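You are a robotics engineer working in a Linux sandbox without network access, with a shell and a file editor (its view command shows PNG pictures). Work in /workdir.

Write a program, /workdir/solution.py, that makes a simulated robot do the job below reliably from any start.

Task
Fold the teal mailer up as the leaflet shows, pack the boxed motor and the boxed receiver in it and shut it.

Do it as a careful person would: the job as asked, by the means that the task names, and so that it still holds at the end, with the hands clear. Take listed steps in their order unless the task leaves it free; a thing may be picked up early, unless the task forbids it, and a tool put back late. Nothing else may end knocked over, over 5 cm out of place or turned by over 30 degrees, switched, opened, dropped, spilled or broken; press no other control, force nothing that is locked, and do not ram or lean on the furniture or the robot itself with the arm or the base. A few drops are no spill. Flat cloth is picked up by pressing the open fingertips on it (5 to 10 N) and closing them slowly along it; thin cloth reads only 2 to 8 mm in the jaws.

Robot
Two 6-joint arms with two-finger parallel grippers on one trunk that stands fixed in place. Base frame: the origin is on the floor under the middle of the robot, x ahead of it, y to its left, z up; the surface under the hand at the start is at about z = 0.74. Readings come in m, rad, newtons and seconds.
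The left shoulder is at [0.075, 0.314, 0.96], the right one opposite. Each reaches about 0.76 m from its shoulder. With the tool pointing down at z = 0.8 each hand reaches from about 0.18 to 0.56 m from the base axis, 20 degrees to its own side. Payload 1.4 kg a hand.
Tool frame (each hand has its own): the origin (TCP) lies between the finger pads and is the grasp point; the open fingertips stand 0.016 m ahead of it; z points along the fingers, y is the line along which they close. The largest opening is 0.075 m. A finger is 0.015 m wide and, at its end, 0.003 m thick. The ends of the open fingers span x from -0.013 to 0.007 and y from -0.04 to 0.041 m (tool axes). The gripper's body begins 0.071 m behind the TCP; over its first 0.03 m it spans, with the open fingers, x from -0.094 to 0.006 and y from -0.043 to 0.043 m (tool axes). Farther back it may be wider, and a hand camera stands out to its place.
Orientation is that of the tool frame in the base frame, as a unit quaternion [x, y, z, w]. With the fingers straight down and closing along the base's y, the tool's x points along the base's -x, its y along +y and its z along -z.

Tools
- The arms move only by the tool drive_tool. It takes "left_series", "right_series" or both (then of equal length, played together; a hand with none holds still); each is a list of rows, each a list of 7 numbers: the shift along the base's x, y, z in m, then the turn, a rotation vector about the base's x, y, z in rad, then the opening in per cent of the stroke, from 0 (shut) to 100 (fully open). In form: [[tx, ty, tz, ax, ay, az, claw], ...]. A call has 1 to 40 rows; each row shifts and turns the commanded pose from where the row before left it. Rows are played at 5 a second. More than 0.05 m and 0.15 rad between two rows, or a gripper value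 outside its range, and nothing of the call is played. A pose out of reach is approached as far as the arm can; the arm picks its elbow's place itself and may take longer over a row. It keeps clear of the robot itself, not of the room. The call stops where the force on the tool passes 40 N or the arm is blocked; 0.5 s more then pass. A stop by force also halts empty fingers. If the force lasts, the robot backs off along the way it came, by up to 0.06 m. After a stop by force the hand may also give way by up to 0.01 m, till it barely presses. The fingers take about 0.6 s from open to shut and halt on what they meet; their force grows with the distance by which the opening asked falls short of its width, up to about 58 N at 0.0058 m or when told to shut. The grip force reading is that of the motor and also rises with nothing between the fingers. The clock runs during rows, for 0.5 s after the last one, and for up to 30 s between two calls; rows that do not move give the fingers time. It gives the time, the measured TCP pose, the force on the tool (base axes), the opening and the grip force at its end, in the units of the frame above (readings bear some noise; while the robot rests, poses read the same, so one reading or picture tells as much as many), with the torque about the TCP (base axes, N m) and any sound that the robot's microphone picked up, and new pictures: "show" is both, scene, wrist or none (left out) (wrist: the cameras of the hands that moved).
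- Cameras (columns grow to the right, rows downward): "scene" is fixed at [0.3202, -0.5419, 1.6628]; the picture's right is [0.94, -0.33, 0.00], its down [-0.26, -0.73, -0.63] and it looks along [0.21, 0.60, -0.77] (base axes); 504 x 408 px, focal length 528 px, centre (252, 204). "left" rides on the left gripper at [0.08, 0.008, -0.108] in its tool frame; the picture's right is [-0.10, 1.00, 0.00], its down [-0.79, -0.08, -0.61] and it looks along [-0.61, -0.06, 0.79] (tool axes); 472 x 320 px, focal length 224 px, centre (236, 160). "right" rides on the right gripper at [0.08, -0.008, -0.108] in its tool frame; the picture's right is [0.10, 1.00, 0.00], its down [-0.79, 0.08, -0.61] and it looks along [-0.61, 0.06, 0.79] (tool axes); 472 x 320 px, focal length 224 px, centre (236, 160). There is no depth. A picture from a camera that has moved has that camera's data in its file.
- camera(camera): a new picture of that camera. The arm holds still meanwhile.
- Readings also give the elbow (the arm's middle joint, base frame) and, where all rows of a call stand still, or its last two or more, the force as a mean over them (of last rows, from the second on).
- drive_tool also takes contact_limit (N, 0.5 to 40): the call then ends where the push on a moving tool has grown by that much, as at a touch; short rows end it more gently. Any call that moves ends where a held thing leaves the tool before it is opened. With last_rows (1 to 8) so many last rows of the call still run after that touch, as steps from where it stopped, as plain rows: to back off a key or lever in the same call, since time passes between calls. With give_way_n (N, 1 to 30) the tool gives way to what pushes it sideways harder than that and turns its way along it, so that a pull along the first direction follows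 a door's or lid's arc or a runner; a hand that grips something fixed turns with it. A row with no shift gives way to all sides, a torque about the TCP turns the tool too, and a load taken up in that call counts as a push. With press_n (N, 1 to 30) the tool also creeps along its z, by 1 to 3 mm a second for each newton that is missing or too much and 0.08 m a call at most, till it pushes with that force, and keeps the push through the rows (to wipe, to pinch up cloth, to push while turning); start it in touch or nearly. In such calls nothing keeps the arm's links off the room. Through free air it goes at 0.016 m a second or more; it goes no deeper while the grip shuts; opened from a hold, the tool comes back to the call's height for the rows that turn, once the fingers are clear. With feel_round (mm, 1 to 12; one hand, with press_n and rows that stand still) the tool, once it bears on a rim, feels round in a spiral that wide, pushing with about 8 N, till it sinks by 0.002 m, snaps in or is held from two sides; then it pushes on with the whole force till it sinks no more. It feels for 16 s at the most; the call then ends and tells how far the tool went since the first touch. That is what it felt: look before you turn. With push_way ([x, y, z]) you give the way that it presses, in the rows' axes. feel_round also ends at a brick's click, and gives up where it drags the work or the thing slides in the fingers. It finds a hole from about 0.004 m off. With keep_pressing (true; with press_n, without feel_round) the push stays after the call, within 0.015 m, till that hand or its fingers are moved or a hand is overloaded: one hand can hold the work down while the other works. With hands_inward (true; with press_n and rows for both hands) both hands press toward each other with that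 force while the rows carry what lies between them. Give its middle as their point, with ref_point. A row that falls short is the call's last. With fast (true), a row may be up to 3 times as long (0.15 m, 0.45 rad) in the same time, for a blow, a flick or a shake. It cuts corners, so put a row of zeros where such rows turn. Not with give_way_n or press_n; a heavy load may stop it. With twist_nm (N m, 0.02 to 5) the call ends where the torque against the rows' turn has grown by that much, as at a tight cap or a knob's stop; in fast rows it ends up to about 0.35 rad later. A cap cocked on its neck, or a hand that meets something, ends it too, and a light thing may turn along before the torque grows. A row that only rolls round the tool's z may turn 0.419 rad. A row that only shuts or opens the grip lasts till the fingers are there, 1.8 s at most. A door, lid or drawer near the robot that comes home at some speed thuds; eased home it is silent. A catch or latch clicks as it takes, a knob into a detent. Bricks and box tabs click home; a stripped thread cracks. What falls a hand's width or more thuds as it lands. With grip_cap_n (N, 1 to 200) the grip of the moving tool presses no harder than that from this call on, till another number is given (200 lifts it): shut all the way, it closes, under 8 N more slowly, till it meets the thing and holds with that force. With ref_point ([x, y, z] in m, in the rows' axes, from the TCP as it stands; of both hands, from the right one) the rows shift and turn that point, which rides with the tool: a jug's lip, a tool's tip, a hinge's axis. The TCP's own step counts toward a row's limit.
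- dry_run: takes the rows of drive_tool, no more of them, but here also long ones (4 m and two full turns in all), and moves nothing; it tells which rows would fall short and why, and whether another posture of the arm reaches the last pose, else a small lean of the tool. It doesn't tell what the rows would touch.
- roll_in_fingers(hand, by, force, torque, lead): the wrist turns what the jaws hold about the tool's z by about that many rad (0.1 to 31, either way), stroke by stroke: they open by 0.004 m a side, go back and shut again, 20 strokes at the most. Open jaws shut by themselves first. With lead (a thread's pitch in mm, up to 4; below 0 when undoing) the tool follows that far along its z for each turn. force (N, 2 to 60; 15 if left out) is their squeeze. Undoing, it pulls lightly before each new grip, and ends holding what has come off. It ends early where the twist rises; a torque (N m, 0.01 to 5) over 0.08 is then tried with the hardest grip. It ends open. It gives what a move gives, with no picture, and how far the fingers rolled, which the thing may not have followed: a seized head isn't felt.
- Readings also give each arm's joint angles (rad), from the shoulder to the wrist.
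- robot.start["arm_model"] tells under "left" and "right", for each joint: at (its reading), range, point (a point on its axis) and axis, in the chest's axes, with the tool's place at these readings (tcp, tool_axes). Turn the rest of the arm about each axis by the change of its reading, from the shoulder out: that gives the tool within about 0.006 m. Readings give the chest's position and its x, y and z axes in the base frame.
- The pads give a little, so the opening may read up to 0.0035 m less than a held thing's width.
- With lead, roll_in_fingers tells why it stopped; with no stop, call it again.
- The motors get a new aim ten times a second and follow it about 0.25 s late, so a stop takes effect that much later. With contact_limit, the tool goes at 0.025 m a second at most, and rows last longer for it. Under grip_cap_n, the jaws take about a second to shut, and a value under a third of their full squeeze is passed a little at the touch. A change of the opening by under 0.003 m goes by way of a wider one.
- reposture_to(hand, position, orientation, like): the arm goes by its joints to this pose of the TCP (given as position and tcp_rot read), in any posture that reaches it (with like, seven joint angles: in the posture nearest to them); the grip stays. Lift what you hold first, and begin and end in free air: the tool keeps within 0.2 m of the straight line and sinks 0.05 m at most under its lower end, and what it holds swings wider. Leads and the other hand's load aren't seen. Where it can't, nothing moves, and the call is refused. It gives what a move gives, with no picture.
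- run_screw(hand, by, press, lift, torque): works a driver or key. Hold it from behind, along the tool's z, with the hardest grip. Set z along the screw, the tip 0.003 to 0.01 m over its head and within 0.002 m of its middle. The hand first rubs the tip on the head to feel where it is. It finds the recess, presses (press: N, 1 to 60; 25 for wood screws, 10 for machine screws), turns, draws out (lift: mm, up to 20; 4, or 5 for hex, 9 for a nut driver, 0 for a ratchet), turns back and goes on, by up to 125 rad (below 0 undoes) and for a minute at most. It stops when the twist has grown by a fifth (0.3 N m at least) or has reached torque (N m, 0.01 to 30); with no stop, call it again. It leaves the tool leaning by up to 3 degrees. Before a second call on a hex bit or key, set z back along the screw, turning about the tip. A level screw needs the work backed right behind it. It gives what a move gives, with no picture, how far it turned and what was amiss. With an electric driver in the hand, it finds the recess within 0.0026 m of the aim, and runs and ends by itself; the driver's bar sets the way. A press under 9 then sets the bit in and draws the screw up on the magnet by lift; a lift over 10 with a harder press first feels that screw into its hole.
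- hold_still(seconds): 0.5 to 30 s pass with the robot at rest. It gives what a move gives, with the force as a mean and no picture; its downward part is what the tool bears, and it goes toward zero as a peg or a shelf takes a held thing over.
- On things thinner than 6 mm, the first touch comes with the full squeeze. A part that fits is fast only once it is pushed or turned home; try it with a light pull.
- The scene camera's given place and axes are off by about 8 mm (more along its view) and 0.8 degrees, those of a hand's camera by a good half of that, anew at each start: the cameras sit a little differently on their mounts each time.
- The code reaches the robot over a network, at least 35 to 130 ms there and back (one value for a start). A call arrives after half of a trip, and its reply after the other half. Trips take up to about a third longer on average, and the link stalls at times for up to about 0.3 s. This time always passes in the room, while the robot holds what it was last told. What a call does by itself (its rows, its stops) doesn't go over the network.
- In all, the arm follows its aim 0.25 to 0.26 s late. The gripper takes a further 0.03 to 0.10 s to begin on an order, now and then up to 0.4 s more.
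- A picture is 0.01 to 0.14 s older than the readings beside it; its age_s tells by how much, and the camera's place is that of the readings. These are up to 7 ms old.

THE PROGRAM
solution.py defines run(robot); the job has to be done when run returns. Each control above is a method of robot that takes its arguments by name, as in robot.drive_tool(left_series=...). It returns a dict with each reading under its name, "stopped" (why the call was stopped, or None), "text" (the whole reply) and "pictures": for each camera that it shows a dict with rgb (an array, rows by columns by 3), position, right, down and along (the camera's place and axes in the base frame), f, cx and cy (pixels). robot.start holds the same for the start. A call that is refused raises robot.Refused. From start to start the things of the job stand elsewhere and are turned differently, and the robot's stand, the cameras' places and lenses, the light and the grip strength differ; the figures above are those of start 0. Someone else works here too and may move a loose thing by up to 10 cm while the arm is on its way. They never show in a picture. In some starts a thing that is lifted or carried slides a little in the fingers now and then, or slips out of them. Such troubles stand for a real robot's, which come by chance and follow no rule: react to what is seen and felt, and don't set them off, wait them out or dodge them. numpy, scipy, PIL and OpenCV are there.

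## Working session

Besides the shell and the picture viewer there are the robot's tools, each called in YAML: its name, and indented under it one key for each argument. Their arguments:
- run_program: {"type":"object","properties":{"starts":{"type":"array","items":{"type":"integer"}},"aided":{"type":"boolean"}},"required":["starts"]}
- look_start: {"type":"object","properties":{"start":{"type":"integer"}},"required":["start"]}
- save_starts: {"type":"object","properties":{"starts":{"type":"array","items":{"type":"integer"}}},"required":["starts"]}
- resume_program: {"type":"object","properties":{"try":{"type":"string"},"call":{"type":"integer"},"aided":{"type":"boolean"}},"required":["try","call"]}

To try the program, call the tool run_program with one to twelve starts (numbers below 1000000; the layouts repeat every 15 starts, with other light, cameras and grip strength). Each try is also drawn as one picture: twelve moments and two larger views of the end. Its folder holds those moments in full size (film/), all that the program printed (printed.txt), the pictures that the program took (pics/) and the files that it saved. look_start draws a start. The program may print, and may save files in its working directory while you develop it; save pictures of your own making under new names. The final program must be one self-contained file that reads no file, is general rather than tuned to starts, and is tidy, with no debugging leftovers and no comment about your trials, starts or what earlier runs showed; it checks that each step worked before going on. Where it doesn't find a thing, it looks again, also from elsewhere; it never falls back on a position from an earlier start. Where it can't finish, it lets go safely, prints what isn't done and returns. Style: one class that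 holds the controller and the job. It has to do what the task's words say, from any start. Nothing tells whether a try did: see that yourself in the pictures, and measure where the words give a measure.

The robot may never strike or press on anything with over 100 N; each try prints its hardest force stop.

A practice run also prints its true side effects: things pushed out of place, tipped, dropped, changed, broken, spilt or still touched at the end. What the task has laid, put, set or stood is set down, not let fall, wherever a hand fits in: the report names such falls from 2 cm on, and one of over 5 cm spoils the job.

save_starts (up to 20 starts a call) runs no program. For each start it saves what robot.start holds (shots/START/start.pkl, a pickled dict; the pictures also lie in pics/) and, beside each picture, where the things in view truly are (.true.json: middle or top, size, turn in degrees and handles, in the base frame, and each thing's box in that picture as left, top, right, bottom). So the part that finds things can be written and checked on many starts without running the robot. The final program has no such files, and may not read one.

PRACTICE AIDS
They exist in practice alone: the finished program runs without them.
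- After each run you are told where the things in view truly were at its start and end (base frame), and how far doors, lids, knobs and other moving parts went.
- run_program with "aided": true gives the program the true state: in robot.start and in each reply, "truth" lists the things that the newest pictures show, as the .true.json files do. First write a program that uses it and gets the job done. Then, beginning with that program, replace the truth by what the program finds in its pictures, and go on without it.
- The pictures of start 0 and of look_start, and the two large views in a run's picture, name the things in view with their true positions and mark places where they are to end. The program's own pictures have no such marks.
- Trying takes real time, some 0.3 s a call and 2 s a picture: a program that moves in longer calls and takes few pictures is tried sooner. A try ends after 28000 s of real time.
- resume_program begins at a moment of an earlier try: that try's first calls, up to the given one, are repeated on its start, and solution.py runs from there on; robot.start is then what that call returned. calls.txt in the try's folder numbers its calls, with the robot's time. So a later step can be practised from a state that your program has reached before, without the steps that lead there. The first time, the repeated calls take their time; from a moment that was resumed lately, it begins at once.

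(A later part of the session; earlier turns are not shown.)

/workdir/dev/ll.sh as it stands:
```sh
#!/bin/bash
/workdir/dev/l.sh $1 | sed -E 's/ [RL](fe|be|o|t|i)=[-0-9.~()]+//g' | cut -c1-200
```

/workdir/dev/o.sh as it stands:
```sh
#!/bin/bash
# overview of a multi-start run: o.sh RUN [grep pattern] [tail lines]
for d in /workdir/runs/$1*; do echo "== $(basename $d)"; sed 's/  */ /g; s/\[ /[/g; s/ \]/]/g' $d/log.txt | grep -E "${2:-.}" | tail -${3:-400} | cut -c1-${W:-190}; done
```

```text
truly, at the end (base frame, m): teal mailer middle [0.446, 0.011, 0.742], turned 106.0 degrees; boxed motor middle [0.463, 0.298, 0.75], turned -103.0 degrees; teal mailer inside top [0.442, 0.01, 0.743], turned 106.0 degrees; boxed receiver middle [0.471, -0.283, 0.748], turned -165.0 degrees; teal mailer right wall top middle [0.407, 0.149, 0.742], turned to 0.1 degrees (shut 90.0, open 0.0); teal mailer right inner wall middle [0.399, 0.179, 0.742], turned to 0.0 degrees (shut 90.0, open 0.0); teal mailer right outer wall middle [0.416, 0.119, 0.742], turned to 0.0 degrees (shut 90.0, open 0.0); teal mailer right front ear middle [0.488, 0.125, 0.742], turned to 0.0 degrees (shut 90.0, open 0.0); teal mailer left lid wing middle [0.332, -0.117, 0.742], turned to 0.0 degrees (shut 90.0, open 0.0); teal mailer tuck flap middle [0.242, -0.047, 0.741], turned to 0.0 degrees (shut 90.0, open 0.0); teal mailer right back ear middle [0.351, 0.087, 0.742], turned to 0.0 degrees (shut 90.0, open 0.0); teal mailer lid middle [0.307, -0.028, 0.741], turned to 0.0 degrees (shut 90.0, open 0.0); teal mailer left back ear middle [0.404, -0.104, 0.742], turned to -0.0 degrees (shut 90.0, open 0.0); teal mailer front wall middle [0.516, 0.03, 0.742], turned to 0.0 degrees (shut 90.0, open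 0.0); teal mailer back wall middle [0.376, -0.009, 0.742], turned to -0.0 degrees (shut 90.0, open 0.0); teal mailer right lid wing middle [0.283, 0.061, 0.742], turned to 0.0 degrees (shut 90.0, open 0.0)
truly, parts that move: teal mailer left lid wing turns from 90 (shut) to 0 (open) degrees: 0 at the start, 0 to 0 on the way, 0 at the end; teal mailer right lid wing turns from 90 (shut) to 0 (open) degrees: 0 at the start, 0 to 0 on the way, 0 at the end; teal mailer right back ear turns from 90 (shut) to 0 (open) degrees: 0 at the start, 0 to 0 on the way, 0 at the end; teal mailer left back ear turns from 90 (shut) to 0 (open) degrees: 0 at the start, 0 to 0 on the way, -0 at the end; teal mailer right inner wall turns from 90 (shut) to 0 (open) degrees: -0 at the start, -0 to -0 on the way, 0 at the end; teal mailer right wall top turns from 90 (shut) to 0 (open) degrees: -0 at the start, -0 to 0.1 on the way, 0.1 at the end; teal mailer right outer wall turns from 90 (shut) to 0 (open) degrees: -0 at the start, -0 to -0 on the way, 0 at the end; teal mailer lid turns from 90 (shut) to 0 (open) degrees: -0 at the start, -0 to -0 on the way, 0 at the end
lay the blank square: an arm was stopped on its way
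lay the blank square: an arm was stopped on its way
lay the blank square: an arm was stopped on its way
lay the blank square: an arm was stopped on its way
lay the blank square: an arm was stopped on its way
lay the blank square: an arm was stopped on its way
lay the blank square: an arm was stopped on its way
lay the blank square: an arm was stopped on its way
lay the blank square: an arm was stopped on its way
lay the blank square: an arm was stopped on its way
lay the blank square: an arm was stopped on its way
Not done: lay the blank square

start 16: the program ran to its end; ended at 263 s after 171 calls; force stops 0; side effects: none; picture: runs/097_start16/film.png
truly, at the start (base frame, m): teal mailer middle [0.394, -0.004, 0.741], turned -110.0 degrees; boxed motor middle [0.531, 0.111, 0.75], turned 156.0 degrees; teal mailer inside top [0.398, -0.006, 0.743], turned -110.0 degrees; boxed receiver middle [0.397, -0.266, 0.748], turned -132.0 degrees; stubby aerial middle [0.318, 0.51, 0.761], turned -90.0 degrees; pink drone battery middle [0.32, 0.42, 0.753], turned -93.0 degrees; purple thumb nut middle [0.318, 0.563, 0.748], turned -90.0 degrees; teal mailer right inner wall middle [0.335, -0.169, 0.741], turned to -0.0 degrees (shut 90.0, open 0.0); teal mailer right wall top middle [0.346, -0.14, 0.741], turned to -0.0 degrees (shut 90.0, open 0.0); red push-on propeller middle [0.448, 0.533, 0.748], turned -70.0 degrees; teal mailer right outer wall middle [0.356, -0.11, 0.741], turned to -0.0 degrees (shut 90.0, open 0.0); yellow push-on propeller middle [0.448, 0.408, 0.748], turned -39.0 degrees; teal mailer right back ear middle [0.428, -0.122, 0.741], turned to 0.0 degrees (shut 90.0, open 0.0); teal mailer right lid wing middle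 [0.498, -0.14, 0.741], turned to 0.0 degrees (shut 90.0, open 0.0); teal mailer right front ear middle [0.294, -0.074, 0.741], turned to -0.0 degrees (shut 90.0, open 0.0); teal mailer back wall middle [0.463, -0.029, 0.741], turned to -0.0 degrees (shut 90.0, open 0.0)
truly, at the end (base frame, m): teal mailer middle [0.4, -0.006, 0.741], turned -102.0 degrees; boxed motor middle [0.498, 0.285, 0.75], turned 164.0 degrees; teal mailer inside top [0.404, -0.007, 0.743], turned -102.0 degrees; boxed receiver middle [0.508, -0.292, 0.748], turned -166.0 degrees; teal mailer left front ear middle [0.35, 0.105, 0.742], turned to 0.0 degrees (shut 90.0, open 0.0); teal mailer right outer wall middle [0.378, -0.116, 0.742], turned to 0.0 degrees (shut 90.0, open 0.0); teal mailer right wall top middle [0.371, -0.147, 0.742], turned to 0.0 degrees (shut 90.0, open 0.0); teal mailer left outer wall middle [0.423, 0.104, 0.742], turned to 0.0 degrees (shut 90.0, open 0.0); teal mailer right front ear middle [0.311, -0.089, 0.742], turned to 0.0 degrees (shut 90.0, open 0.0); teal mailer right inner wall middle [0.365, -0.177, 0.742], turned to 0.0 degrees (shut 90.0, open 0.0); teal mailer left wall top middle [0.429, 0.135, 0.742], turned to 0.0 degrees (shut 90.0, open 0.0); teal mailer right back ear middle [0.45, -0.117, 0.741], turned to 0.0 degrees (shut 90.0, open 0.0); teal mailer left inner wall middle [0.435, 0.165, 0.742], turned to 0.0 degrees (shut 90.0, open 0.0); teal mailer front wall middle [0.329, 0.009, 0.742], turned to 0.0 degrees (shut 90.0, open 0.0); teal mailer left back ear middle [0.49, 0.077, 0.742], turned to 0.0 degrees (shut 90.0, open 0.0); teal mailer back wall middle [0.472, -0.021, 0.741], turned to -0.0 degrees (shut 90.0, open 0.0)
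truly, parts that move: teal mailer right inner wall turns from 90 (shut) to 0 (open) degrees: -0 at the start, -0 to -0 on the way, 0 at the end; teal mailer right wall top turns from 90 (shut) to 0 (open) degrees: -0 at the start, -0 to -0 on the way, 0 at the end; teal mailer right outer wall turns from 90 (shut) to 0 (open) degrees: -0 at the start, -0 to -0 on the way, 0 at the end; teal mailer right back ear turns from 90 (shut) to 0 (open) degrees: 0 at the start, 0 to 0 on the way, 0 at the end; teal mailer right lid wing turns from 90 (shut) to 0 (open) degrees: 0 at the start, 0 to 0 on the way, 0 at the end; teal mailer right front ear turns from 90 (shut) to 0 (open) degrees: -0 at the start, -0 to -0 on the way, 0 at the end; teal mailer back wall turns from 90 (shut) to 0 (open) degrees: -0 at the start, -0 to -0 on the way, -0 at the end; teal mailer left front ear turns from 90 (shut) to 0 (open) degrees: -0 at the start, -0 to -0 on the way, 0 at the end
Not done: lay the blank square

start 17: the program ran to its end; ended at 874 s after 413 calls; force stops 0; side effects: none; picture: runs/097_start17/film.png
truly, at the start (base frame, m): teal mailer middle [0.474, 0.051, 0.741], turned -51.0 degrees; boxed motor middle [0.395, 0.311, 0.75], turned 159.0 degrees; teal mailer inside top [0.477, 0.054, 0.743], turned -51.0 degrees; boxed receiver middle [0.536, -0.211, 0.748], turned 97.0 degrees; teal mailer left inner wall middle [0.364, 0.187, 0.741], turned to -0.0 degrees (shut 90.0, open 0.0); teal mailer left wall top middle [0.384, 0.163, 0.741], turned to -0.0 degrees (shut 90.0, open 0.0); teal mailer left outer wall middle [0.404, 0.138, 0.741], turned to -0.0 degrees (shut 90.0, open 0.0); teal mailer left front ear middle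 [0.356, 0.083, 0.741], turned to -0.0 degrees (shut 90.0, open 0.0); teal mailer left back ear middle [0.467, 0.173, 0.741], turned to 0.0 degrees (shut 90.0, open 0.0); red thumb nut middle [0.416, -0.405, 0.747], turned -90.0 degrees; brass spacer block middle [0.416, -0.485, 0.746], turned -87.0 degrees; red thumb nut middle [0.416, -0.353, 0.747], turned -90.0 degrees; guard post middle [0.49, -0.455, 0.784], turned -90.0 degrees; guard post middle [0.49, -0.41, 0.784], turned -90.0 degrees; teal mailer left lid wing middle [0.528, 0.214, 0.741], turned to 0.0 degrees (shut 90.0, open 0.0); guard post middle [0.49, -0.365, 0.784], turned -90.0 degrees
truly, at the end (base frame, m): teal mailer middle [0.411, -0.002, 0.741], turned -53.0 degrees; boxed motor middle [0.487, 0.296, 0.75], turned -104.0 degrees; teal mailer inside top [0.414, 0.001, 0.743], turned -53.0 degrees; boxed receiver middle [0.464, -0.289, 0.748], turned 15.0 degrees; teal mailer left lid wing middle [0.411, 0.114, 0.837], turned to 0.0 degrees (shut 90.0, open 0.0); teal mailer tuck flap middle [0.488, 0.056, 0.899], turned to -1.2 degrees (shut 90.0, open 0.0); teal mailer lid middle [0.466, 0.04, 0.837], turned to -14.8 degrees (shut 90.0, open 0.0); teal mailer left front ear middle [0.342, 0.045, 0.769], turned to 95.0 degrees (shut 90.0, open 0.0); teal mailer right lid wing middle [0.522, -0.034, 0.837], turned to 0.0 degrees (shut 90.0, open 0.0); teal mailer left back ear middle [0.385, 0.082, 0.771], turned to 83.3 degrees (shut 90.0, open 0.0); teal mailer right wall top middle [0.459, -0.066, 0.798], turned to 90.8 degrees (shut 90.0, open 0.0); teal mailer left wall top middle [0.326, 0.111, 0.758], turned to 0.5 degrees (shut 90.0, open 0.0); teal mailer front wall middle [0.374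, -0.029, 0.77], turned to 87.6 degrees (shut 90.0, open 0.0); teal mailer left inner wall middle [0.308, 0.135, 0.768], turned to 0.6 degrees (shut 90.0, open 0.0); teal mailer left outer wall middle [0.344, 0.087, 0.75], turned to 16.2 degrees (shut 90.0, open 0.0); teal mailer back wall middle [0.449, 0.027, 0.77], turned to 81.6 degrees (shut 90.0, open 0.0)
truly, parts that move: teal mailer left inner wall turns from 90 (shut) to 0 (open) degrees: -0 at the start, -0 to 6.2 on the way, 0.6 at the end; teal mailer left wall top turns from 90 (shut) to 0 (open) degrees: -0 at the start, -0 to 7 on the way, 0.5 at the end; teal mailer left outer wall turns from 90 (shut) to 0 (open) degrees: -0 at the start, -0 to 86 on the way, 16.2 at the end; teal mailer left front ear turns from 90 (shut) to 0 (open) degrees: -0 at the start, -5.6 to 159.2 on the way, 95 at the end; teal mailer left back ear turns from 90 (shut) to 0 (open) degrees: 0 at the start, 0 to 152.9 on the way, 83.3 at the end; teal mailer left lid wing turns from 90 (shut) to 0 (open) degrees: 0 at the start, 0 to 0.1 on the way, 0 at the end; teal mailer right front ear turns from 90 (shut) to 0 (open) degrees: -0 at the start, -5.6 to 156.8 on the way, 89.3 at the end; teal mailer front wall turns from 90 (shut) to 0 (open) degrees: 0 at the start, 0 to 137.4 on the way, 87.6 at the end
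lock the right wall: the mailer is not as it should be
lock the right wall: the right hand cannot reach its place
lock the right wall: the right hand cannot reach its place
Not done: lock the right wall

start 22: the program ran to its end; ended at 319 s after 240 calls; force stops 0; side effects: none; picture: runs/097_start22/film.png
truly, at the start (base frame, m): teal mailer middle [0.313, 0.066, 0.741], turned -102.0 degrees; boxed motor middle [0.53, 0.301, 0.75], turned -30.0 degrees; teal mailer inside top [0.317, 0.065, 0.743], turned -102.0 degrees; boxed receiver middle [0.543, -0.215, 0.748], turned -90.0 degrees; guard post middle [0.34, -0.415, 0.784], turned -90.0 degrees; guard post middle [0.34, -0.46, 0.784], turned -90.0 degrees; guard post middle [0.34, -0.505, 0.784], turned -90.0 degrees; red thumb nut middle [0.266, -0.455, 0.747], turned -90.0 degrees; red thumb nut middle [0.266, -0.403, 0.747], turned -90.0 degrees; brass spacer block middle [0.266, -0.535, 0.746], turned -87.0 degrees; teal mailer left wall top middle [0.344, 0.207, 0.741], turned to -0.0 degrees (shut 90.0, open 0.0); teal mailer left inner wall middle [0.35, 0.237, 0.741], turned to -0.0 degrees (shut 90.0, open 0.0); teal mailer left outer wall middle [0.337, 0.176, 0.741], turned to -0.0 degrees (shut 90.0, open 0.0); teal mailer left front ear middle [0.264, 0.178, 0.741], turned to -0.0 degrees (shut 90.0, open 0.0); teal mailer left back ear middle [0.404, 0.148, 0.741], turned to 0.0 degrees (shut 90.0, open 0.0); guard ring middle [0.484, -0.467, 0.748], turned 0.0 degrees
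truly, at the end (base frame, m): teal mailer middle [0.313, 0.066, 0.741], turned -102.0 degrees; boxed motor middle [0.53, 0.301, 0.75], turned -30.0 degrees; teal mailer inside top [0.317, 0.065, 0.743], turned -102.0 degrees; boxed receiver middle [0.476, -0.261, 0.748], turned -104.0 degrees; teal mailer left inner wall middle [0.35, 0.237, 0.741], turned to -0.0 degrees (shut 90.0, open 0.0); teal mailer right inner wall middle [0.277, -0.105, 0.741], turned to -0.0 degrees (shut 90.0, open 0.0); teal mailer left wall top middle [0.344, 0.207, 0.741], turned to -0.0 degrees (shut 90.0, open 0.0); teal mailer right wall top middle [0.283, -0.075, 0.741], turned to -0.0 degrees (shut 90.0, open 0.0); teal mailer left outer wall middle [0.337, 0.176, 0.741], turned to -0.0 degrees (shut 90.0, open 0.0); teal mailer right outer wall middle [0.29, -0.043, 0.741], turned to -0.0 degrees (shut 90.0, open 0.0); teal mailer left front ear middle [0.264, 0.178, 0.741], turned to -0.0 degrees (shut 90.0, open 0.0); teal mailer right front ear middle [0.223, -0.016, 0.741], turned to -0.0 degrees (shut 90.0, open 0.0); teal mailer left back ear middle [0.404, 0.148, 0.741], turned to 0.0 degrees (shut 90.0, open 0.0); teal mailer right back ear middle [0.363, -0.046, 0.741], turned to 0.0 degrees (shut 90.0, open 0.0); teal mailer left lid wing middle [0.474, 0.126, 0.741], turned to 0.0 degrees (shut 90.0, open 0.0); teal mailer right lid wing middle [0.435, -0.054, 0.741], turned to 0.0 degrees (shut 90.0, open 0.0)
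truly, parts that move: teal mailer left wall top turns from 90 (shut) to 0 (open) degrees: -0 at the start, -0 to -0 on the way, -0 at the end; teal mailer left inner wall turns from 90 (shut) to 0 (open) degrees: -0 at the start, -0 to -0 on the way, -0 at the end; teal mailer left outer wall turns from 90 (shut) to 0 (open) degrees: -0 at the start, -0 to -0 on the way, -0 at the end; teal mailer left front ear turns from 90 (shut) to 0 (open) degrees: -0 at the start, -0 to -0 on the way, -0 at the end; teal mailer left back ear turns from 90 (shut) to 0 (open) degrees: 0 at the start, 0 to 0 on the way, 0 at the end; teal mailer right inner wall turns from 90 (shut) to 0 (open) degrees: -0 at the start, -0 to -0 on the way, -0 at the end; teal mailer right wall top turns from 90 (shut) to 0 (open) degrees: -0 at the start, -0 to -0 on the way, -0 at the end; teal mailer front wall turns from 90 (shut) to 0 (open) degrees: 0 at the start, 0 to 0 on the way, 0 at the end
lay the blank square: an arm was stopped on its way
lay the blank square: an arm was stopped on its way
lay the blank square: an arm was stopped on its way
lay the blank square: an arm was stopped on its way
lay the blank square: an arm was stopped on its way
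lay the blank square: an arm was stopped on its way
lay the blank square: an arm was stopped on its way
lay the blank square: an arm was stopped on its way
lay the blank square: an arm was stopped on its way
lay the blank square: an arm was stopped on its way
lay the blank square: an arm was stopped on its way
lay the blank square: an arm was stopped on its way
Not done: lay the blank square

start 27: the program ran to its end; ended at 223 s after 145 calls; force stops 0; side effects: none; picture: runs/097_start27/film.png
truly, at the start (base frame, m): teal mailer middle [0.383, -0.101, 0.741], turned -4.0 degrees; boxed motor middle [0.324, 0.246, 0.75], turned -78.0 degrees; teal mailer inside top [0.383, -0.097, 0.743], turned -4.0 degrees; boxed receiver middle [0.451, -0.274, 0.748], turned 162.0 degrees; teal mailer front wall middle [0.378, -0.173, 0.741], turned to 0.0 degrees (shut 90.0, open 0.0); teal mailer left lid wing middle [0.302, 0.05, 0.741], turned to 0.0 degrees (shut 90.0, open 0.0); teal mailer left front ear middle [0.279, -0.164, 0.741], turned to -0.0 degrees (shut 90.0, open 0.0); teal mailer tuck flap middle [0.399, 0.111, 0.741], turned to -0.0 degrees (shut 90.0, open 0.0); teal mailer lid middle [0.394, 0.043, 0.741], turned to -0.0 degrees (shut 90.0, open 0.0); teal mailer left back ear middle [0.29, -0.022, 0.741], turned to 0.0 degrees (shut 90.0, open 0.0); teal mailer left outer wall middle [0.271, -0.092, 0.741], turned to -0.0 degrees (shut 90.0, open 0.0); teal mailer right front ear middle [0.476, -0.18, 0.741], turned to -0.0 degrees (shut 90.0, open 0.0); teal mailer left wall top middle [0.24, -0.09, 0.741], turned to -0.0 degrees (shut 90.0, open 0.0); teal mailer back wall middle [0.389, -0.028, 0.741], turned to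 -0.0 degrees (shut 90.0, open 0.0); teal mailer left inner wall middle [0.209, -0.087, 0.741], turned to -0.0 degrees (shut 90.0, open 0.0); teal mailer right lid wing middle [0.486, 0.036, 0.741], turned to 0.0 degrees (shut 90.0, open 0.0)
truly, at the end (base frame, m): teal mailer middle [0.372, 0.0, 0.742], turned -93.0 degrees; boxed motor middle [0.507, 0.301, 0.75], turned -14.0 degrees; teal mailer inside top [0.376, 0.0, 0.743], turned -93.0 degrees; boxed receiver middle [0.451, -0.274, 0.748], turned 162.0 degrees; teal mailer left outer wall middle [0.377, 0.112, 0.742], turned to -0.0 degrees (shut 90.0, open 0.0); teal mailer right outer wall middle [0.366, -0.112, 0.742], turned to -0.0 degrees (shut 90.0, open 0.0); teal mailer left wall top middle [0.378, 0.144, 0.742], turned to 0.1 degrees (shut 90.0, open 0.0); teal mailer right wall top middle [0.365, -0.144, 0.742], turned to 0.3 degrees (shut 90.0, open 0.0); teal mailer left inner wall middle [0.38, 0.175, 0.742], turned to 0.0 degrees (shut 90.0, open 0.0); teal mailer left front ear middle [0.305, 0.102, 0.742], turned to 0.1 degrees (shut 90.0, open 0.0); teal mailer right inner wall middle [0.363, -0.175, 0.742], turned to 0.0 degrees (shut 90.0, open 0.0); teal mailer right front ear middle [0.296, -0.096, 0.742], turned to 0.0 degrees (shut 90.0, open 0.0); teal mailer right back ear middle [0.438, -0.102, 0.742], turned to 0.0 degrees (shut 90.0, open 0.0); teal mailer left back ear middle [0.447, 0.096, 0.742], turned to 0.0 degrees (shut 90.0, open 0.0); teal mailer front wall middle [0.299, 0.003, 0.742], turned to 0.1 degrees (shut 90.0, open 0.0); teal mailer back wall middle [0.445, -0.003, 0.742], turned to -0.0 degrees (shut 90.0, open 0.0)
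truly, parts that move: teal mailer front wall turns from 90 (shut) to 0 (open) degrees: 0 at the start, 0 to 0.1 on the way, 0.1 at the end; teal mailer left lid wing turns from 90 (shut) to 0 (open) degrees: 0 at the start, 0 to 0.4 on the way, 0.4 at the end; teal mailer left front ear turns from 90 (shut) to 0 (open) degrees: -0 at the start, -0 to 0.1 on the way, 0.1 at the end; teal mailer tuck flap turns from 90 (shut) to 0 (open) degrees: -0 at the start, -0 to -0 on the way, -0 at the end; teal mailer lid turns from 90 (shut) to 0 (open) degrees: -0 at the start, -0 to -0 on the way, 0 at the end; teal mailer left back ear turns from 90 (shut) to 0 (open) degrees: 0 at the start, 0 to 0.1 on the way, 0 at the end; teal mailer left outer wall turns from 90 (shut) to 0 (open) degrees: -0 at the start, -0 to 0.1 on the way, -0 at the end; teal mailer right front ear turns from 90 (shut) to 0 (open) degrees: -0 at the start, -0 to 0.1 on the way, 0 at the end
Not done: lay the blank square
```

```bash
cd /workdir
for s in 23 22 28; do W=260 dev/o.sh 097_start$s 'stroke|OOR|found' 400 | head -6; done; for s in 16 27 19 24; do W=150 dev/o.sh 097_start$s 'stroke|OOR|found' | head -14; done
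```

```text
== 097_start23
4 found [388.7 31.2] 8.14 0.98 818.00 [0.392, 0.039, 0.741] 8.0
23 found [391.9 51.] 9.50 0.99 643.00 [0.392, 0.039, 0.741] 8.0
48 found [391.4 48.5] 9.62 0.99 815.00 [0.392, 0.039, 0.741] 8.0
48 stroke [383.9 92.9 0.2] [420. 0. -0.9] [(0, -93, 270), (-75, 182, 140)]
50 r [1. -108. 3.7] e [-1.8 -14.4 0.5] F [-0.3 3.4 -5.6] w0 left hand OOR: row 3 (row 3: the arm would meet the robot's body; short by 0.003 m and 0.0 rad)
== 097_start22
4 found [313. 70.] 257.88 0.99 763.00 [0.313, 0.066, 0.741] -102.0
14 r [148.7 -40.8 77.7] e [1.6 8.2 -2.3] F [9. -12.3 38.3] w75 right hand OOR: row 11 (row 11: the arm would meet the robot's body; short by 0.009 m and 0.122 rad)
24 found [323.5 62.2] 257.20 0.98 456.00 [0.313, 0.066, 0.741] -102.0
59 found [322.6 62.1] 257.25 0.99 791.00 [0.313, 0.066, 0.741] -102.0
59 stroke [366.5 52.2 4.5] [450. 0. 4.7] [(122, 49, 45), (-122, -49, 225)]
== 097_start28
4 found [469.2 -12.3] 102.96 0.96 709.00 [0.468, -0.016, 0.741] 103.0
24 found [469.1 -23.5] 102.08 0.98 435.00 [0.468, -0.016, 0.741] 103.0
74 found [470.9 -22.7] 102.07 0.97 711.00 [0.468, -0.016, 0.741] 103.0
74 stroke [426.9 -32.1 1.8] [395. 0. 1.8] [(-122, 49, 135), (122, -49, -45)]
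81 found [448.5 4.2] 104.82 0.97 517.00 [0.446, 0.011, 0.742] 106.0
== 097_start16
4 found [392.8 -4.5] 249.54 1.00 834.00 [0.394, -0.004, 0.741] -110.0
24 found [386. -3.8] 250.60 1.00 609.00 [0.394, -0.004, 0.741] -110.0
74 found [384.1 -3.6] 251.27 1.00 851.00 [0.393, -0.005, 0.742] -109.0
74 stroke [426.8 -18. 4.4] [440. 0. 4.7] [(122, 49, 45), (-122, -49, 225)]
81 found [389. -5.1] 258.33 0.99 473.00 [0.4, -0.007, 0.742] -102.0
81 stroke [433.1 -14.2 4.5] [440. 0. 4.7] [(122, 49, 45), (-122, -49, 225)]
88 found [389. -5.2] 258.36 0.99 474.00 [0.4, -0.007, 0.742] -102.0
88 stroke [433.1 -14.3 4.5] [440. 0. 4.7] [(122, 49, 45), (-122, -49, 225)]
95 found [389.1 -5.1] 258.40 0.99 472.00 [0.4, -0.007, 0.742] -102.0
95 stroke [433.2 -14.2 4.5] [440. 0. 4.7] [(122, 49, 45), (-122, -49, 225)]
102 found [389.2 -5.1] 258.33 0.99 473.00 [0.4, -0.007, 0.742] -102.0
102 stroke [433.3 -14.2 4.5] [440. 0. 4.7] [(122, 49, 45), (-122, -49, 225)]
109 found [389.8 -4.6] 258.88 0.99 474.00 [0.4, -0.006, 0.741] -102.0
== 097_start27
4 found [381. -99.3] 355.78 0.99 742.00 [0.383, -0.101, 0.741] -4.0
23 found [381.4 -108.5] 354.91 0.99 399.00 [0.383, -0.101, 0.741] -4.0
48 found [379.3 -106.9] 354.82 0.99 759.00 [0.383, -0.101, 0.741] -4.0
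48 stroke [383.4 -62.1 6.2] [435. 0. 5.1] [(122, -49, -45), (-75, 182, 140)]
55 found [373.2 -45.7] 301.92 0.99 459.00 [0.376, -0.039, 0.742] -57.0
55 stroke [411.4 -21.9 5.3] [435. 0. 4.7] [(122, -49, -45), (-122, 49, 135)]
62 found [384.1 -1.2] 272.50 0.99 506.00 [0.386, 0.006, 0.742] -87.0
62 stroke [429.1 0.8 4.8] [450. 0. 4.7] [(122, -49, -45), (-122, 49, 135)]
69 found [381.2 -4.7] 271.89 0.99 468.00 [0.383, 0.002, 0.742] -87.0
69 stroke [426.1 -3.2 4.7] [450. 0. 4.7] [(122, -49, -45), (-122, 49, 135)]
76 found [374.4 -10.9] 270.56 0.99 441.00 [0.376, -0.004, 0.742] -88.0
76 stroke [419.4 -10.5 4.7] [450. 0. 4.7] [(122, -49, -45), (-122, 49, 135)]
83 found [374.4 -10.8] 270.67 0.99 442.00 [0.376, -0.004, 0.742] -88.0
== 097_start19
4 found [488.7 -99.] 326.88 0.97 736.00 [0.492, -0.094, 0.741] -33.0
24 found [485.3 -91.9] 327.60 1.00 298.00 [0.492, -0.094, 0.741] -33.0
49 found [485.4 -89.1] 327.64 0.99 651.00 [0.492, -0.094, 0.741] -33.0
49 stroke [509.5 -51.1 5.7] [450. 0. 4.7] [(122, -49, -45), (-122, 49, 135)]
56 found [382.6 -32.8] 276.03 0.99 423.00 [0.389, -0.036, 0.742] -85.0
56 stroke [427.3 -28. 4.8] [450. 0. 4.7] [(122, -49, -45), (-122, 49, 135)]
63 found [384.6 -22.4] 273.76 0.98 432.00 [0.392, -0.025, 0.742] -87.0
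63 stroke [429.5 -19.4 4.8] [450. 0. 4.7] [(122, -49, -45), (-122, 49, 135)]
70 found [384.6 -22.4] 273.71 0.98 428.00 [0.392, -0.025, 0.742] -87.0
70 stroke [429.6 -19.5 4.8] [450. 0. 4.7] [(122, -49, -45), (-122, 49, 135)]
77 found [384.7 -18.9] 272.84 0.98 428.00 [0.392, -0.022, 0.742] -88.0
77 stroke [429.6 -16.7 4.8] [450. 0. 4.7] [(122, -49, -45), (-122, 49, 135)]
84 found [389.8 -10.4] 273.00 0.98 437.00 [0.397, -0.014, 0.742] -88.0
== 097_start24
4 found [467.6 -124.8] 221.00 0.99 791.00 [0.472, -0.129, 0.741] -139.0
24 found [470.8 -129.8] 221.35 0.99 625.00 [0.472, -0.129, 0.741] -139.0
61 found [471. -128.6] 221.27 0.99 781.00 [0.472, -0.129, 0.741] -139.0
61 stroke [500.7 -162.5 3.9] [450. 0. 4.7] [(122, 49, 45), (-122, -49, 225)]
68 found [433.2 -36.2] 255.40 0.99 473.00 [0.435, -0.036, 0.742] -104.0
68 stroke [476.8 -47.6 4.5] [450. 0. 4.7] [(122, 49, 45), (-122, -49, 225)]
75 found [427.9 -10.3] 258.82 0.99 502.00 [0.429, -0.01, 0.742] -101.0
75 stroke [472. -19. 4.5] [450. 0. 4.7] [(122, 49, 45), (-122, -49, 225)]
82 found [420.2 -6.4] 261.31 0.98 509.00 [0.421, -0.006, 0.742] -98.0
82 stroke [464.7 -13.2 4.6] [450. 0. 4.7] [(122, 49, 45), (-122, -49, 225)]
89 found [412.7 -3.1] 263.73 0.98 493.00 [0.414, -0.002, 0.742] -96.0
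89 stroke [457.5 -8. 4.6] [450. 0. 4.7] [(122, 49, 45), (-122, -49, 225)]
96 found [410.7 -2.9] 264.54 0.98 493.00 [0.411, -0.002, 0.742] -95.0
```

```bash
cd /workdir; W=175 dev/o.sh 097_start15 '^[0-9]+ (TRY|TROUBLE|FAILED|poked|creased|most|raised|pressed|open|[0-9.]+ |\(|park|pack|BOX r|MARK s)' | sed 's/\[0\.[0-9]*, -*0\.[0-9]*, 0\.74[0-9]*\]//' | tail -52
```

```text
64 TRY lay the blank square 0 margin -43.2
71 TRY lay the blank square 1 margin -11.2
78 TRY lay the blank square 2 margin -10.7
85 TRY lay the blank square 3 margin -10.6
92 TRY lay the blank square 4 margin -9.1
99 TRY lay the blank square 5 margin -8.7
106 TRY lay the blank square 6 margin -3.0
113 TRY lay the blank square 7 margin -2.0
120 TRY lay the blank square 8 margin -2.0
127 TRY lay the blank square 9 margin -2.0
134 TRY lay the blank square 10 margin -2.1
141 TRY lay the blank square 11 margin -2.1
163 MARK s1 t=248
175 TRY lift the back wall 0 margin -9.3
185 TRY lift the back wall 1 margin 6.4
192 poked  -85.0 back=98.8 lid=29.5 tuck=0.7 Rbe=20.5
193 TROUBLE raise the back wall the right hand cannot reach its place ('UNREACH', 'right', array([74., 139., 142.]), array([0.19, 1.45, 0.08, 1.33, 0.65, 0.25]), 2)
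205 TRY raise the back wall 0 margin 11.4
217 most  -91.0 front=111.2 back=47.8 lid=10.7 Rbe=20.3 Ro=0.7
220 TRY raise the front wall 0 margin 20.3
226 creased  -91.0 front=137.1 back=47.4 lid=10.6 Rfe=-4.3 Rbe=20.3 Lfe=-4.2
231 TRY stand the front wall upright 0 margin 1.1
231 MARK s2 t=401
255 TRY fold the right ears in 0 margin 11.9
279 TRY fold the left ears in 0 margin 13.9
279 MARK s3 t=539
289 raised  -89.0 front=81.7 back=42.1 lid=10.0 Rfe=95.3 Rbe=86.3 Ro=86.2 Rt=7.4 Ri=6.5 Lfe=94.5 Lbe=86.9 Lo=0.8
297 TRY raise the right wall 0 margin 14.7
307 raised  -90.0 front=81.7 back=42.5 lid=9.6 Rfe=95.3 Rbe=84.5 Ro=38.7 Rt=1.2 Lfe=94.4 Lbe=86.9 Lo=85.6 Lt=7.2 Li=6.3
315 TRY raise the left wall 0 margin 16.0
315 MARK s4 t=626
330 (90, 75, 10)  -85.0 front=81.6 Rfe=95.2 Rbe=90.1 Ro=90.4 Rt=79.0 Ri=11.4 Lfe=93.7 Lbe=85.2 Lo=39.5 Lt=1.2 Li=1.3
332 (88, 90, 60)  -85.0 front=81.6 Rfe=92.4 Rbe=89.3 Ro=89.5 Rt=90.7 Ri=57.6 Lfe=93.2 Lbe=84.8 Lo=39.5 Lt=1.2 Li=1.3
337 12.30  -85.0 front=81.5 Rfe=89.5 Rbe=89.3 Ro=89.6 Rt=78.9 Ri=100.2 Lfe=92.8 Lbe=84.5 Lo=39.4 Lt=1.2 Li=1.3
339 11.40  -85.0 front=81.5 Rfe=89.4 Rbe=89.3 Ro=89.5 Rt=81.9 Ri=97.3 Lfe=92.9 Lbe=84.6 Lo=39.4 Lt=1.2 Li=1.3
341 open  -85.0 front=81.5 Rfe=89.4 Rbe=89.3 Ro=89.5 Rt=81.9 Ri=97.3 Lfe=92.8 Lbe=84.6 Lo=39.4 Lt=1.2 Li=1.2
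346 pressed  -85.0 Rfe=89.4 Rbe=89.3 Ro=89.5 Rt=89.7 Ri=89.5 Lfe=92.1 Lbe=84.1 Lo=39.4 Lt=1.2 Li=1.2
355 TRY lock the right wall 0 margin 29.4
363 (90, 75, 10)  -82.0 front=81.5 Rfe=89.2 Rbe=89.2 Ro=89.4 Rt=89.7 Ri=90.7 Lfe=97.4 Lbe=97.3 Lo=91.3 Lt=84.3 Li=10.7
365 (88, 90, 60)  -82.0 front=81.5 Rfe=89.2 Rbe=89.2 Ro=89.4 Rt=89.6 Ri=90.9 Lfe=94.3 Lbe=94.0 Lo=90.4 Lt=89.2 Li=68.1
370 12.30  -83.0 front=81.5 Rfe=89.2 Rbe=89.2 Ro=89.4 Rt=89.6 Ri=90.9 Lfe=89.3 Lbe=89.3 Lo=89.5 Lt=79.7 Li=99.4
372 11.40  -83.0 front=81.5 Rfe=89.2 Rbe=89.2 Ro=89.4 Rt=89.8 Ri=90.7 Lfe=89.2 Lbe=89.2 Lo=89.4 Lt=82.7 Li=96.5
374 open  -83.0 front=81.5 Rfe=89.2 Rbe=89.2 Ro=89.4 Rt=90.0 Ri=90.5 Lfe=89.2 Lbe=89.2 Lo=89.4 Lt=82.7 Li=96.5
379 pressed  -83.0 front=81.5 Rfe=89.2 Rbe=89.2 Ro=89.4 Rt=88.9 Ri=91.6 Lfe=89.2 Lbe=89.2 Lo=89.4 Lt=88.9 Li=90.4
389 TRY lock the left wall 0 margin 31.0
389 MARK s5 t=787
391 pack motor {'side': -1, 'quarter': 3, 'skew': -10, 'width': 46, 'cost': np.float64(2.707051452432073)}
412 BOX receiver [1] 1.10 [618.7 -144.7] 20 err [-7.3 -1.7] 3 z [0.74, 0.756] 
412 pack receiver {'side': 1, 'quarter': 2, 'skew': -30, 'width': 36, 'cost': np.float64(2.7798915193853952)}
414 BOX receiver [1] 0.34 [594.6 -111.] 34 err [-29.4 -59.] 16 z [0.74, 0.756] 
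416 BOX receiver [1] 0.94 [618.4 -52.8] 19 err [-5.6 -4.8] 1 z [0.74, 0.756] 
416 FAILED pack there is no place to put the receiver aside 
```

```bash
cd /workdir; W=210 dev/o.sh 097_start17 | awk '/MARK s4/{f=1} f' | head -32; grep -h TROUBLE runs/097_start{20,17}/log.txt | cut -c1-220
```

```text
291 MARK s4 t=599
296 LOOK [1] 0.63/254 [420.7 5.9] -84.1 d [9.4 3.2] front=75(80) back=89(89) lid=12(9) Rfe=96 Rbe=90 Ro=40 Lfe=94(95) Lbe=90~4(86) Lo=41(40)
302 LOOK [1] 0.62/265 [433.2 1.7] -73.8 d [12.5 -4.2] front=76(80) back=89(89) lid=-15(-16) Rfe=96(93) Rbe=90 Ro=40 Lfe=94(95) Lbe=90~4(78) Lo=41(23)
306 (90, 75, 10) [0.424, 0.0, 0.744] -75.0 Rfe=93.1 Rbe=90.1 Ro=90.4 Rt=80.3 Ri=10.4 Lfe=94.7 Lbe=78.4 Lo=22.9 Lt=1.2 Li=1.3
308 (88, 90, 60) [0.424, 0.0, 0.743] -75.0 front=80.6 Rfe=90.3 Rbe=89.3 Ro=89.5 Rt=89.4 Ri=59.1 Lfe=94.7 Lbe=78.2 Lo=21.8 Lt=1.2 Li=1.3
310 r [81.4 -0.1 20.7] e [3.4 -2.1 -0.3] F [-0.8 0.9 -1.3] w18 stopped in row 9 (right hand): the held thing left the tool; the commanded pose is now the measured one
313 12.30 [0.425, 0.001, 0.743] -74.0 front=80.7 Rfe=89.4 Rbe=89.3 Ro=89.4 Rt=72.2 Ri=101.7 Lfe=94.7 Lbe=78.0 Lo=22.7 Lt=1.2 Li=1.2
315 11.40 [0.425, 0.001, 0.743] -75.0 front=80.7 Rfe=89.4 Rbe=89.3 Ro=89.5 Rt=71.0 Ri=103.3 Lfe=94.7 Lbe=77.9 Lo=21.9 Lt=1.2 Li=1.2
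317 10.70 [0.425, 0.0, 0.743] -74.0 front=80.5 Rfe=89.3 Rbe=89.3 Ro=89.7 Rt=69.8 Ri=106.8 Lfe=94.7 Lbe=77.6 Lo=27.9 Lt=1.2 Li=1.2
319 10 [0.425, 0.001, 0.743] -74.0 front=80.4 Rfe=89.4 Rbe=89.3 Ro=89.6 Rt=79.2 Ri=99.9 Lfe=94.7 Lbe=78.1 Lo=28.2 Lt=1.2 Li=1.2
320 r [83.2 -8.5 6.9] e [3.8 -10.5 -10.1] F [0.1 -0.4 -0.9] w13 heard: click
321 9.30 [0.425, 0.001, 0.742] -74.0 front=80.3 Rfe=89.5 Rbe=89.3 Ro=89.6 Rt=79.3 Ri=99.8 Lfe=94.7 Lbe=77.4 Lo=25.3 Lt=1.2 Li=1.2
323 open [0.425, 0.001, 0.743] -74.0 front=80.3 Rfe=89.5 Rbe=89.3 Ro=89.6 Rt=79.3 Ri=99.8 Lfe=94.7 Lbe=77.6 Lo=25.5 Lt=1.2 Li=1.2
325 LOOK [1] 0.39/129 [438.3 2.8] -73.6 d [5.1 1.1] front=76 back=89 lid=-15 Rfe=96(90) Rbe=90(89) Ro=83(90) Rt=82~4(79) Ri=97~4(100) Lfe=94(95) Lbe=89~3(78) Lo=41(26)
325 TROUBLE lock the right wall the mailer is not as it should be 
338 LOOK [1, -1] 0.64/444 [426.8 -2.4] -67.1 d [-6.5 -4.1] front=82 back=71 lid=-22 Rfe=96~8(89) Rbe=90~8(89) Rw=-3(0) Ro=95~4(90) Rt=85~6(79) Ri=97~8(100) Lfe=95~3(95) Lbe=75(74) Lo=17(16)
338 TRY lock the right wall 0 margin -63.1
343 LOOK [1] 0.53/220 [439.6 0.6] -58.0 d [12.9 3.] front=82(82) back=90(85) lid=-21(-15) Rfe=96~8(89) Rbe=89~8 Rw=-3 Ro=95 Rt=85~6(79) Ri=97~8(100) Lfe=95~3(95) Lbe=90~4(82) Lo=17(17)
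347 (90, 75, 10) [0.432, 0.001, 0.745] -59.0 back=84.9 Rfe=91.1 Rbe=91.3 Ro=90.5 Rt=79.2 Ri=99.9 Lfe=96.0 Lbe=83.2 Lo=17.0 Lt=1.0 Li=0.7
349 (88, 90, 60) [0.432, 0.001, 0.745] -59.0 back=84.9 Rfe=91.1 Rbe=91.3 Ro=90.5 Rt=79.2 Ri=99.9 Lfe=96.3 Lbe=83.4 Lo=17.0 Lt=1.0 Li=0.7
353 12.30 [0.432, 0.005, 0.743] -58.0 back=84.9 Rfe=91.3 Rbe=91.3 Ro=90.5 Rt=79.2 Ri=100.0 Lfe=95.2 Lbe=82.6 Lo=17.0 Lt=1.0 Li=0.7
355 11.40 [0.432, 0.006, 0.743] -58.0 back=84.8 Rfe=91.3 Rbe=91.3 Ro=90.5 Rt=79.2 Ri=100.0 Lfe=95.2 Lbe=82.6 Lo=17.0 Lt=1.0 Li=0.7
357 10.70 [0.431, 0.007, 0.742] -59.0 back=84.7 Rfe=91.3 Rbe=91.3 Ro=90.5 Rt=79.1 Ri=100.0 Lfe=95.8 Lbe=82.9 Lo=17.0 Lt=1.0 Li=0.7
359 10 [0.431, 0.008, 0.742] -59.0 back=84.7 Rfe=91.3 Rbe=91.3 Ro=90.5 Rt=79.1 Ri=100.0 Lfe=95.8 Lbe=82.9 Lo=17.0 Lt=1.0 Li=0.7
361 9.30 [0.431, 0.008, 0.742] -59.0 back=84.6 Rfe=91.3 Rbe=91.3 Ro=90.5 Rt=79.1 Ri=100.1 Lfe=96.0 Lbe=83.0 Lo=17.0 Lt=1.0 Li=0.7
363 8.50 [0.43, 0.009, 0.742] -59.0 back=84.6 Rfe=91.3 Rbe=91.3 Ro=90.5 Rt=79.1 Ri=100.1 Lfe=96.4 Lbe=83.3 Lo=17.0 Lt=1.0 Li=0.7
365 open [0.43, 0.011, 0.742] -59.0 back=84.5 Rfe=91.3 Rbe=91.3 Ro=90.5 Rt=79.1 Ri=100.1 Lfe=96.6 Lbe=83.5 Lo=17.1 Lt=1.0 Li=0.7
367 LOOK [1] 0.62/126 [433.8 9.9] -59.7 d [7. 12.3] front=83 back=89 lid=-21 Rfe=96~8(89) Rbe=90~8(89) Rw=-3(0) Ro=88(90) Rt=82~4(79) Ri=97~4(100) Lfe=95~3(100) Lbe=90~4(86) Lo=17(17)
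370 pressed [0.427, 0.009, 0.741] -61.0 Rfe=89.4 Rbe=89.3 Ro=89.7 Rt=90.9 Ri=88.4 Lfe=99.5 Lbe=85.3 Lo=17.1 Lt=1.0 Li=0.7
372 TROUBLE lock the right wall the right hand cannot reach its place ('UNREACH', 'right', array([188., -20., 129.]), array([0.15, 1.1 , 0.56, 1.52, 1.02, -0.7]), 0)
386 LOOK [1, -1] 0.79/300 [418.9 -4.6] -53.6 d [-14.9 -14.5] front=88 back=83 lid=-17(-15) Rfe=96~8(89) Rbe=90~8 Ro=90(89) Rt=104~5(91) Ri=91~5(88) Lfe=96(95) Lbe=84(83) Lo=16(16)
386 TRY lock the right wall 1 margin -54.9
192 TROUBLE raise the back wall the right hand cannot reach its place ('UNREACH', 'right', array([ 96., 139., 160.]), array([0.15, 1.37, 0.18, 1.4 , 0.65, 0.16]), 2)
325 TROUBLE lock the right wall the mailer is not as it should be 
372 TROUBLE lock the right wall the right hand cannot reach its place ('UNREACH', 'right', array([188., -20., 129.]), array([ 0.15,  1.1 ,  0.56,  1.52,  1.02, -0.7 ]), 0)
386 TROUBLE lock the right wall the right hand cannot reach its place ('UNREACH', 'right', array([182., -19., 131.]), array([ 0.16,  1.14,  0.49,  1.58,  1.03, -0.78]), 0)
```

```bash
cd /workdir
for s in 15 19 20 24; do grep -E '^[0-9]+ \(90, 75' runs/097_start$s/log.txt | cut -c1-52; done; f(){ W=400 dev/o.sh 097_start$1 | awk '/MARK wings/{f=1} f' | sed -E 's/ [RL](fe|be|o|t|i)=[-0-9.~()]+//g' | cut -c1-165 | head -$2; }; f 19 34; f 20 30
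```

```text
330 (90, 75, 10) [0.413, -0.001, 0.744] -85.0 front=
363 (90, 75, 10) [0.413, 0.001, 0.742] -82.0 front=8
327 (90, 75, 10) [0.415, -0.016, 0.742] -78.0 front=
370 (90, 75, 10) [0.415, -0.013, 0.742] -77.0 front=
330 (90, 75, 10) [0.407, 0.005, 0.744] -82.0 front=8
371 (90, 75, 10) [0.408, 0.009, 0.742] -80.0 front=8
313 (90, 75, 10) [0.412, 0.001, 0.744] -86.0 front=8
352 (90, 75, 10) [0.414, 0.001, 0.742] -82.0 front=8
489 MARK wings t=1069
493 LOOK [-1] 0.59/166 [416.2 -2.3] -89.8 d [-1.7 -2.7] front=78~3(80) back=82(79) lid=-18(-16) Rw=94(91) Lw=89
496 tuck pinched 5.70 [0.426, -0.003, 0.741] -90.0 front=79.1 back=79.3 lid=-20.3 tuck=25.6 Rw=91.4 Lw=89.5
503 tuck most [0.424, -0.002, 0.741] -91.0 back=79.3 lid=-8.9 tuck=85.7 Rw=91.4 Lw=89.5
511 LOOK [1, -1] 0.46/355 [413.1 2.7] -89.2 d [-3.1 4.9] front=78 back=81 lid=14 tuck=50 Rw=94(91) Lw=89(89)
515 LOOK [1, -1, 0] 0.77/451 [411.9 3.4] -89.2 d [-4.3 5.7] front=77 back=78 lid=19 tuck=50~8(49) Rw=92(91) Lw=90(89)
515 TRY fold the tuck flap 0 margin 15.0
515 MARK s7 t=1163
518 LOOK [1] 0.87/198 [411.9 4.8] -89.1 d [-0. 1.4] front=78(79) back=79(79) lid=18(14) tuck=50~8 Rw=92(91) Lw=89(89)
521 A [0.42, -0.002, 0.742] -90.0 front=79.1 back=79.5 lid=43.1 tuck=65.6 Rw=91.4 Lw=89.4
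523 B [0.421, -0.002, 0.741] -90.0 front=79.1 back=79.5 lid=74.0 tuck=73.7 Rw=91.4 Lw=89.4
525 C [0.43, 0.005, 0.741] -89.0 front=79.1 back=79.1 lid=74.4 tuck=73.6 Rw=91.4 Lw=89.4
527 D [0.43, 0.005, 0.741] -89.0 front=79.0 back=79.0 lid=75.1 tuck=71.8 Rw=91.4 Lw=89.4
532 E [0.429, 0.004, 0.741] -89.0 front=79.0 back=79.1 lid=89.8 tuck=39.6 Rw=91.6 Lw=89.4
535 F [0.424, 0.002, 0.741] -89.0 front=79.1 back=79.1 lid=80.5 tuck=41.8 Rw=91.5 Lw=89.4
540 LOOK [1, -1] 0.59/374 [414.6 3.6] -88.5 d [2.7 -1.2] front=78 back=80 lid=54 tuck=45 Rw=92(92) Lw=90(89)
540 TRY shut the lid 0 margin -31.6
543 LOOK [1] 0.70/165 [413.9 6.4] -88.4 d [-0.7 2.7] front=78(79) back=80(79) lid=54(54) tuck=45 Rw=92(92) Lw=90(89)
546 A [0.421, 0.001, 0.741] -89.0 front=79.1 back=79.1 lid=72.1 tuck=55.2 Rw=91.4 Lw=89.4
548 B [0.423, 0.0, 0.741] -88.0 front=79.1 back=79.1 lid=78.4 tuck=65.8 Rw=91.4 Lw=89.4
550 C [0.43, 0.004, 0.741] -88.0 front=79.1 back=79.1 lid=80.9 tuck=61.3 Rw=91.4 Lw=89.3
552 D [0.43, 0.004, 0.741] -88.0 front=79.1 back=79.1 lid=85.4 tuck=51.5 Rw=91.4 Lw=89.3
557 E [0.428, 0.004, 0.741] -88.0 front=79.1 back=79.1 lid=89.8 tuck=39.7 Rw=91.5 Lw=89.3
560 F [0.426, 0.003, 0.741] -88.0 front=79.1 back=79.1 lid=81.3 tuck=43.0 Rw=91.5 Lw=89.3
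565 LOOK [1, -1] 0.59/387 [416.2 6.3] -87.4 d [2.3 -0.1] front=78 back=81 lid=53 tuck=45 Rw=92(92) Lw=90(89)
565 TRY shut the lid 1 margin -32.1
568 LOOK [1] 0.63/180 [415.2 8.3] -87.1 d [-1. 2.1] front=78(79) back=81(79) lid=53(54) tuck=46 Rw=92(92) Lw=90(89)
571 A [0.423, 0.003, 0.741] -88.0 front=79.2 back=79.1 lid=70.2 tuck=56.1 Rw=91.4 Lw=89.3
573 B [0.424, 0.002, 0.741] -87.0 front=79.2 back=79.1 lid=77.0 tuck=68.3 Rw=91.4 Lw=89.3
575 C [0.431, 0.006, 0.741] -88.0 front=79.2 back=79.0 lid=80.8 tuck=61.5 Rw=91.4 Lw=89.3
577 D [0.431, 0.006, 0.741] -88.0 front=79.2 back=79.0 lid=85.2 tuck=52.2 Rw=91.4 Lw=89.3
582 E [0.43, 0.006, 0.741] -88.0 front=79.2 back=79.1 lid=89.8 tuck=39.6 Rw=91.4 Lw=89.3
585 F [0.428, 0.005, 0.741] -88.0 front=79.2 back=79.1 lid=81.3 tuck=42.8 Rw=91.5 Lw=89.3
590 LOOK [1, -1] 0.61/394 [417.6 8.9] -86.8 d [2.3 0.5] front=78 back=81 lid=53 tuck=45(45) Rw=92(92) Lw=90(89)
536 MARK wings t=1108
540 LOOK [-1] 0.59/158 [408.2 -4.] -89.7 d [0.7 -3.4] front=78(80) back=81(79) lid=-23 Rw=97(94) Lw=93
542 l [53.7 106.5 150.9] e [5.7 -6.3 -2.4] F [1.2 -2.3 5.4] w17 stopped in row 11 (left hand): the held thing left the tool; the commanded pose is now the measured o
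544 tuck pinched 2.40 [0.4, 0.001, 0.741] -90.0 front=79.7 back=79.2 lid=-20.3 tuck=32.6 Rw=94.2 Lw=93.2
551 tuck most [0.399, 0.0, 0.741] -89.0 back=79.2 lid=-3.7 tuck=80.8 Rw=94.2 Lw=93.1
559 LOOK [1, -1] 0.71/353 [407.5 -1.8] -90.5 d [-0.6 2.2] front=79 back=81 lid=22 tuck=44(44) Rw=96(94) Lw=93(93)
559 TRY fold the tuck flap 0 margin 8.9
559 MARK s7 t=1178
562 LOOK [1] 0.87/121 [405.4 -0.6] -90.0 d [-2.1 1.3] front=79(80) back=81(80) lid=22(22) tuck=44 Rw=96(94) Lw=93(93)
565 A [0.393, 0.0, 0.741] -89.0 back=79.5 lid=45.5 tuck=59.6 Rw=94.1 Lw=93.1
567 B [0.394, 0.0, 0.741] -89.0 front=79.7 back=79.5 lid=75.7 tuck=70.5 Rw=94.1 Lw=93.1
569 C [0.397, 0.002, 0.741] -90.0 front=79.7 back=79.5 lid=82.1 tuck=58.8 Rw=94.1 Lw=93.1
571 D [0.398, 0.002, 0.741] -90.0 front=79.7 back=79.5 lid=85.0 tuck=52.4 Rw=94.1 Lw=93.1
576 E [0.397, 0.002, 0.741] -90.0 front=79.6 back=79.6 lid=96.3 tuck=15.1 Rw=94.1 Lw=93.1
579 F [0.397, 0.002, 0.741] -90.0 front=79.6 back=79.6 lid=80.6 tuck=34.3 Rw=94.1 Lw=93.0
584 LOOK [1, -1] 0.55/306 [406.8 0.5] -90.0 d [1.4 1.1] front=79 back=81 lid=100~6 tuck=80~8 Rw=96(94) Lw=93(93)
588 LOOK [1, -1, 0] 0.80/572 [407.6 1.2] -90.0 d [2.2 1.8] front=79 back=79 lid=60 tuck=34(34) Rw=96(94) Lw=97~3(93)
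588 TRY shut the lid 0 margin -26.3
591 LOOK [1] 0.82/218 [405.9 2.3] -89.6 d [-1.6 1.1] front=79(80) back=79(80) lid=60(59) tuck=34 Rw=96(94) Lw=97~3(93)
594 A [0.394, 0.002, 0.741] -89.0 front=79.7 back=79.6 lid=81.1 tuck=40.9 Rw=94.1 Lw=93.0
596 B [0.396, 0.001, 0.741] -89.0 front=79.7 back=79.6 lid=87.8 tuck=40.9 Rw=94.1 Lw=93.0
598 C [0.4, 0.005, 0.741] -89.0 front=79.3 back=79.1 lid=95.5 tuck=20.2 Rw=94.1 Lw=93.0
600 D [0.401, 0.005, 0.742] -89.0 front=79.3 back=79.1 lid=95.5 tuck=20.0 Rw=94.1 Lw=93.0
605 E [0.4, 0.006, 0.746] -89.0 front=79.1 back=79.3 lid=96.8 tuck=14.0 Rw=94.1 Lw=93.0
608 F [0.393, 0.006, 0.741] -90.0 front=79.0 back=79.9 lid=83.3 tuck=33.3 Rw=94.1 Lw=93.0
613 LOOK [1, -1] 0.56/291 [403.2 3.6] -90.4 d [-2.8 1.3] front=79 back=79 lid=103~6 tuck=80~8 Rw=96(94) Lw=97~3(93)
613 TRY shut the lid 1 margin 16.2
613 MARK s8 t=1340
617 squeezed [0.392, 0.017, 0.742] -90.0 front=91.3 back=91.3 lid=50.0 tuck=36.1 Rw=94.0 Lw=92.9
623 LOOK [1, -1] 0.57/413 [404.5 13.] -89.2 d [1.3 9.3] front=90 back=84 lid=91(49) tuck=85~8(34) Rw=96(94) Lw=97~3(93)
```

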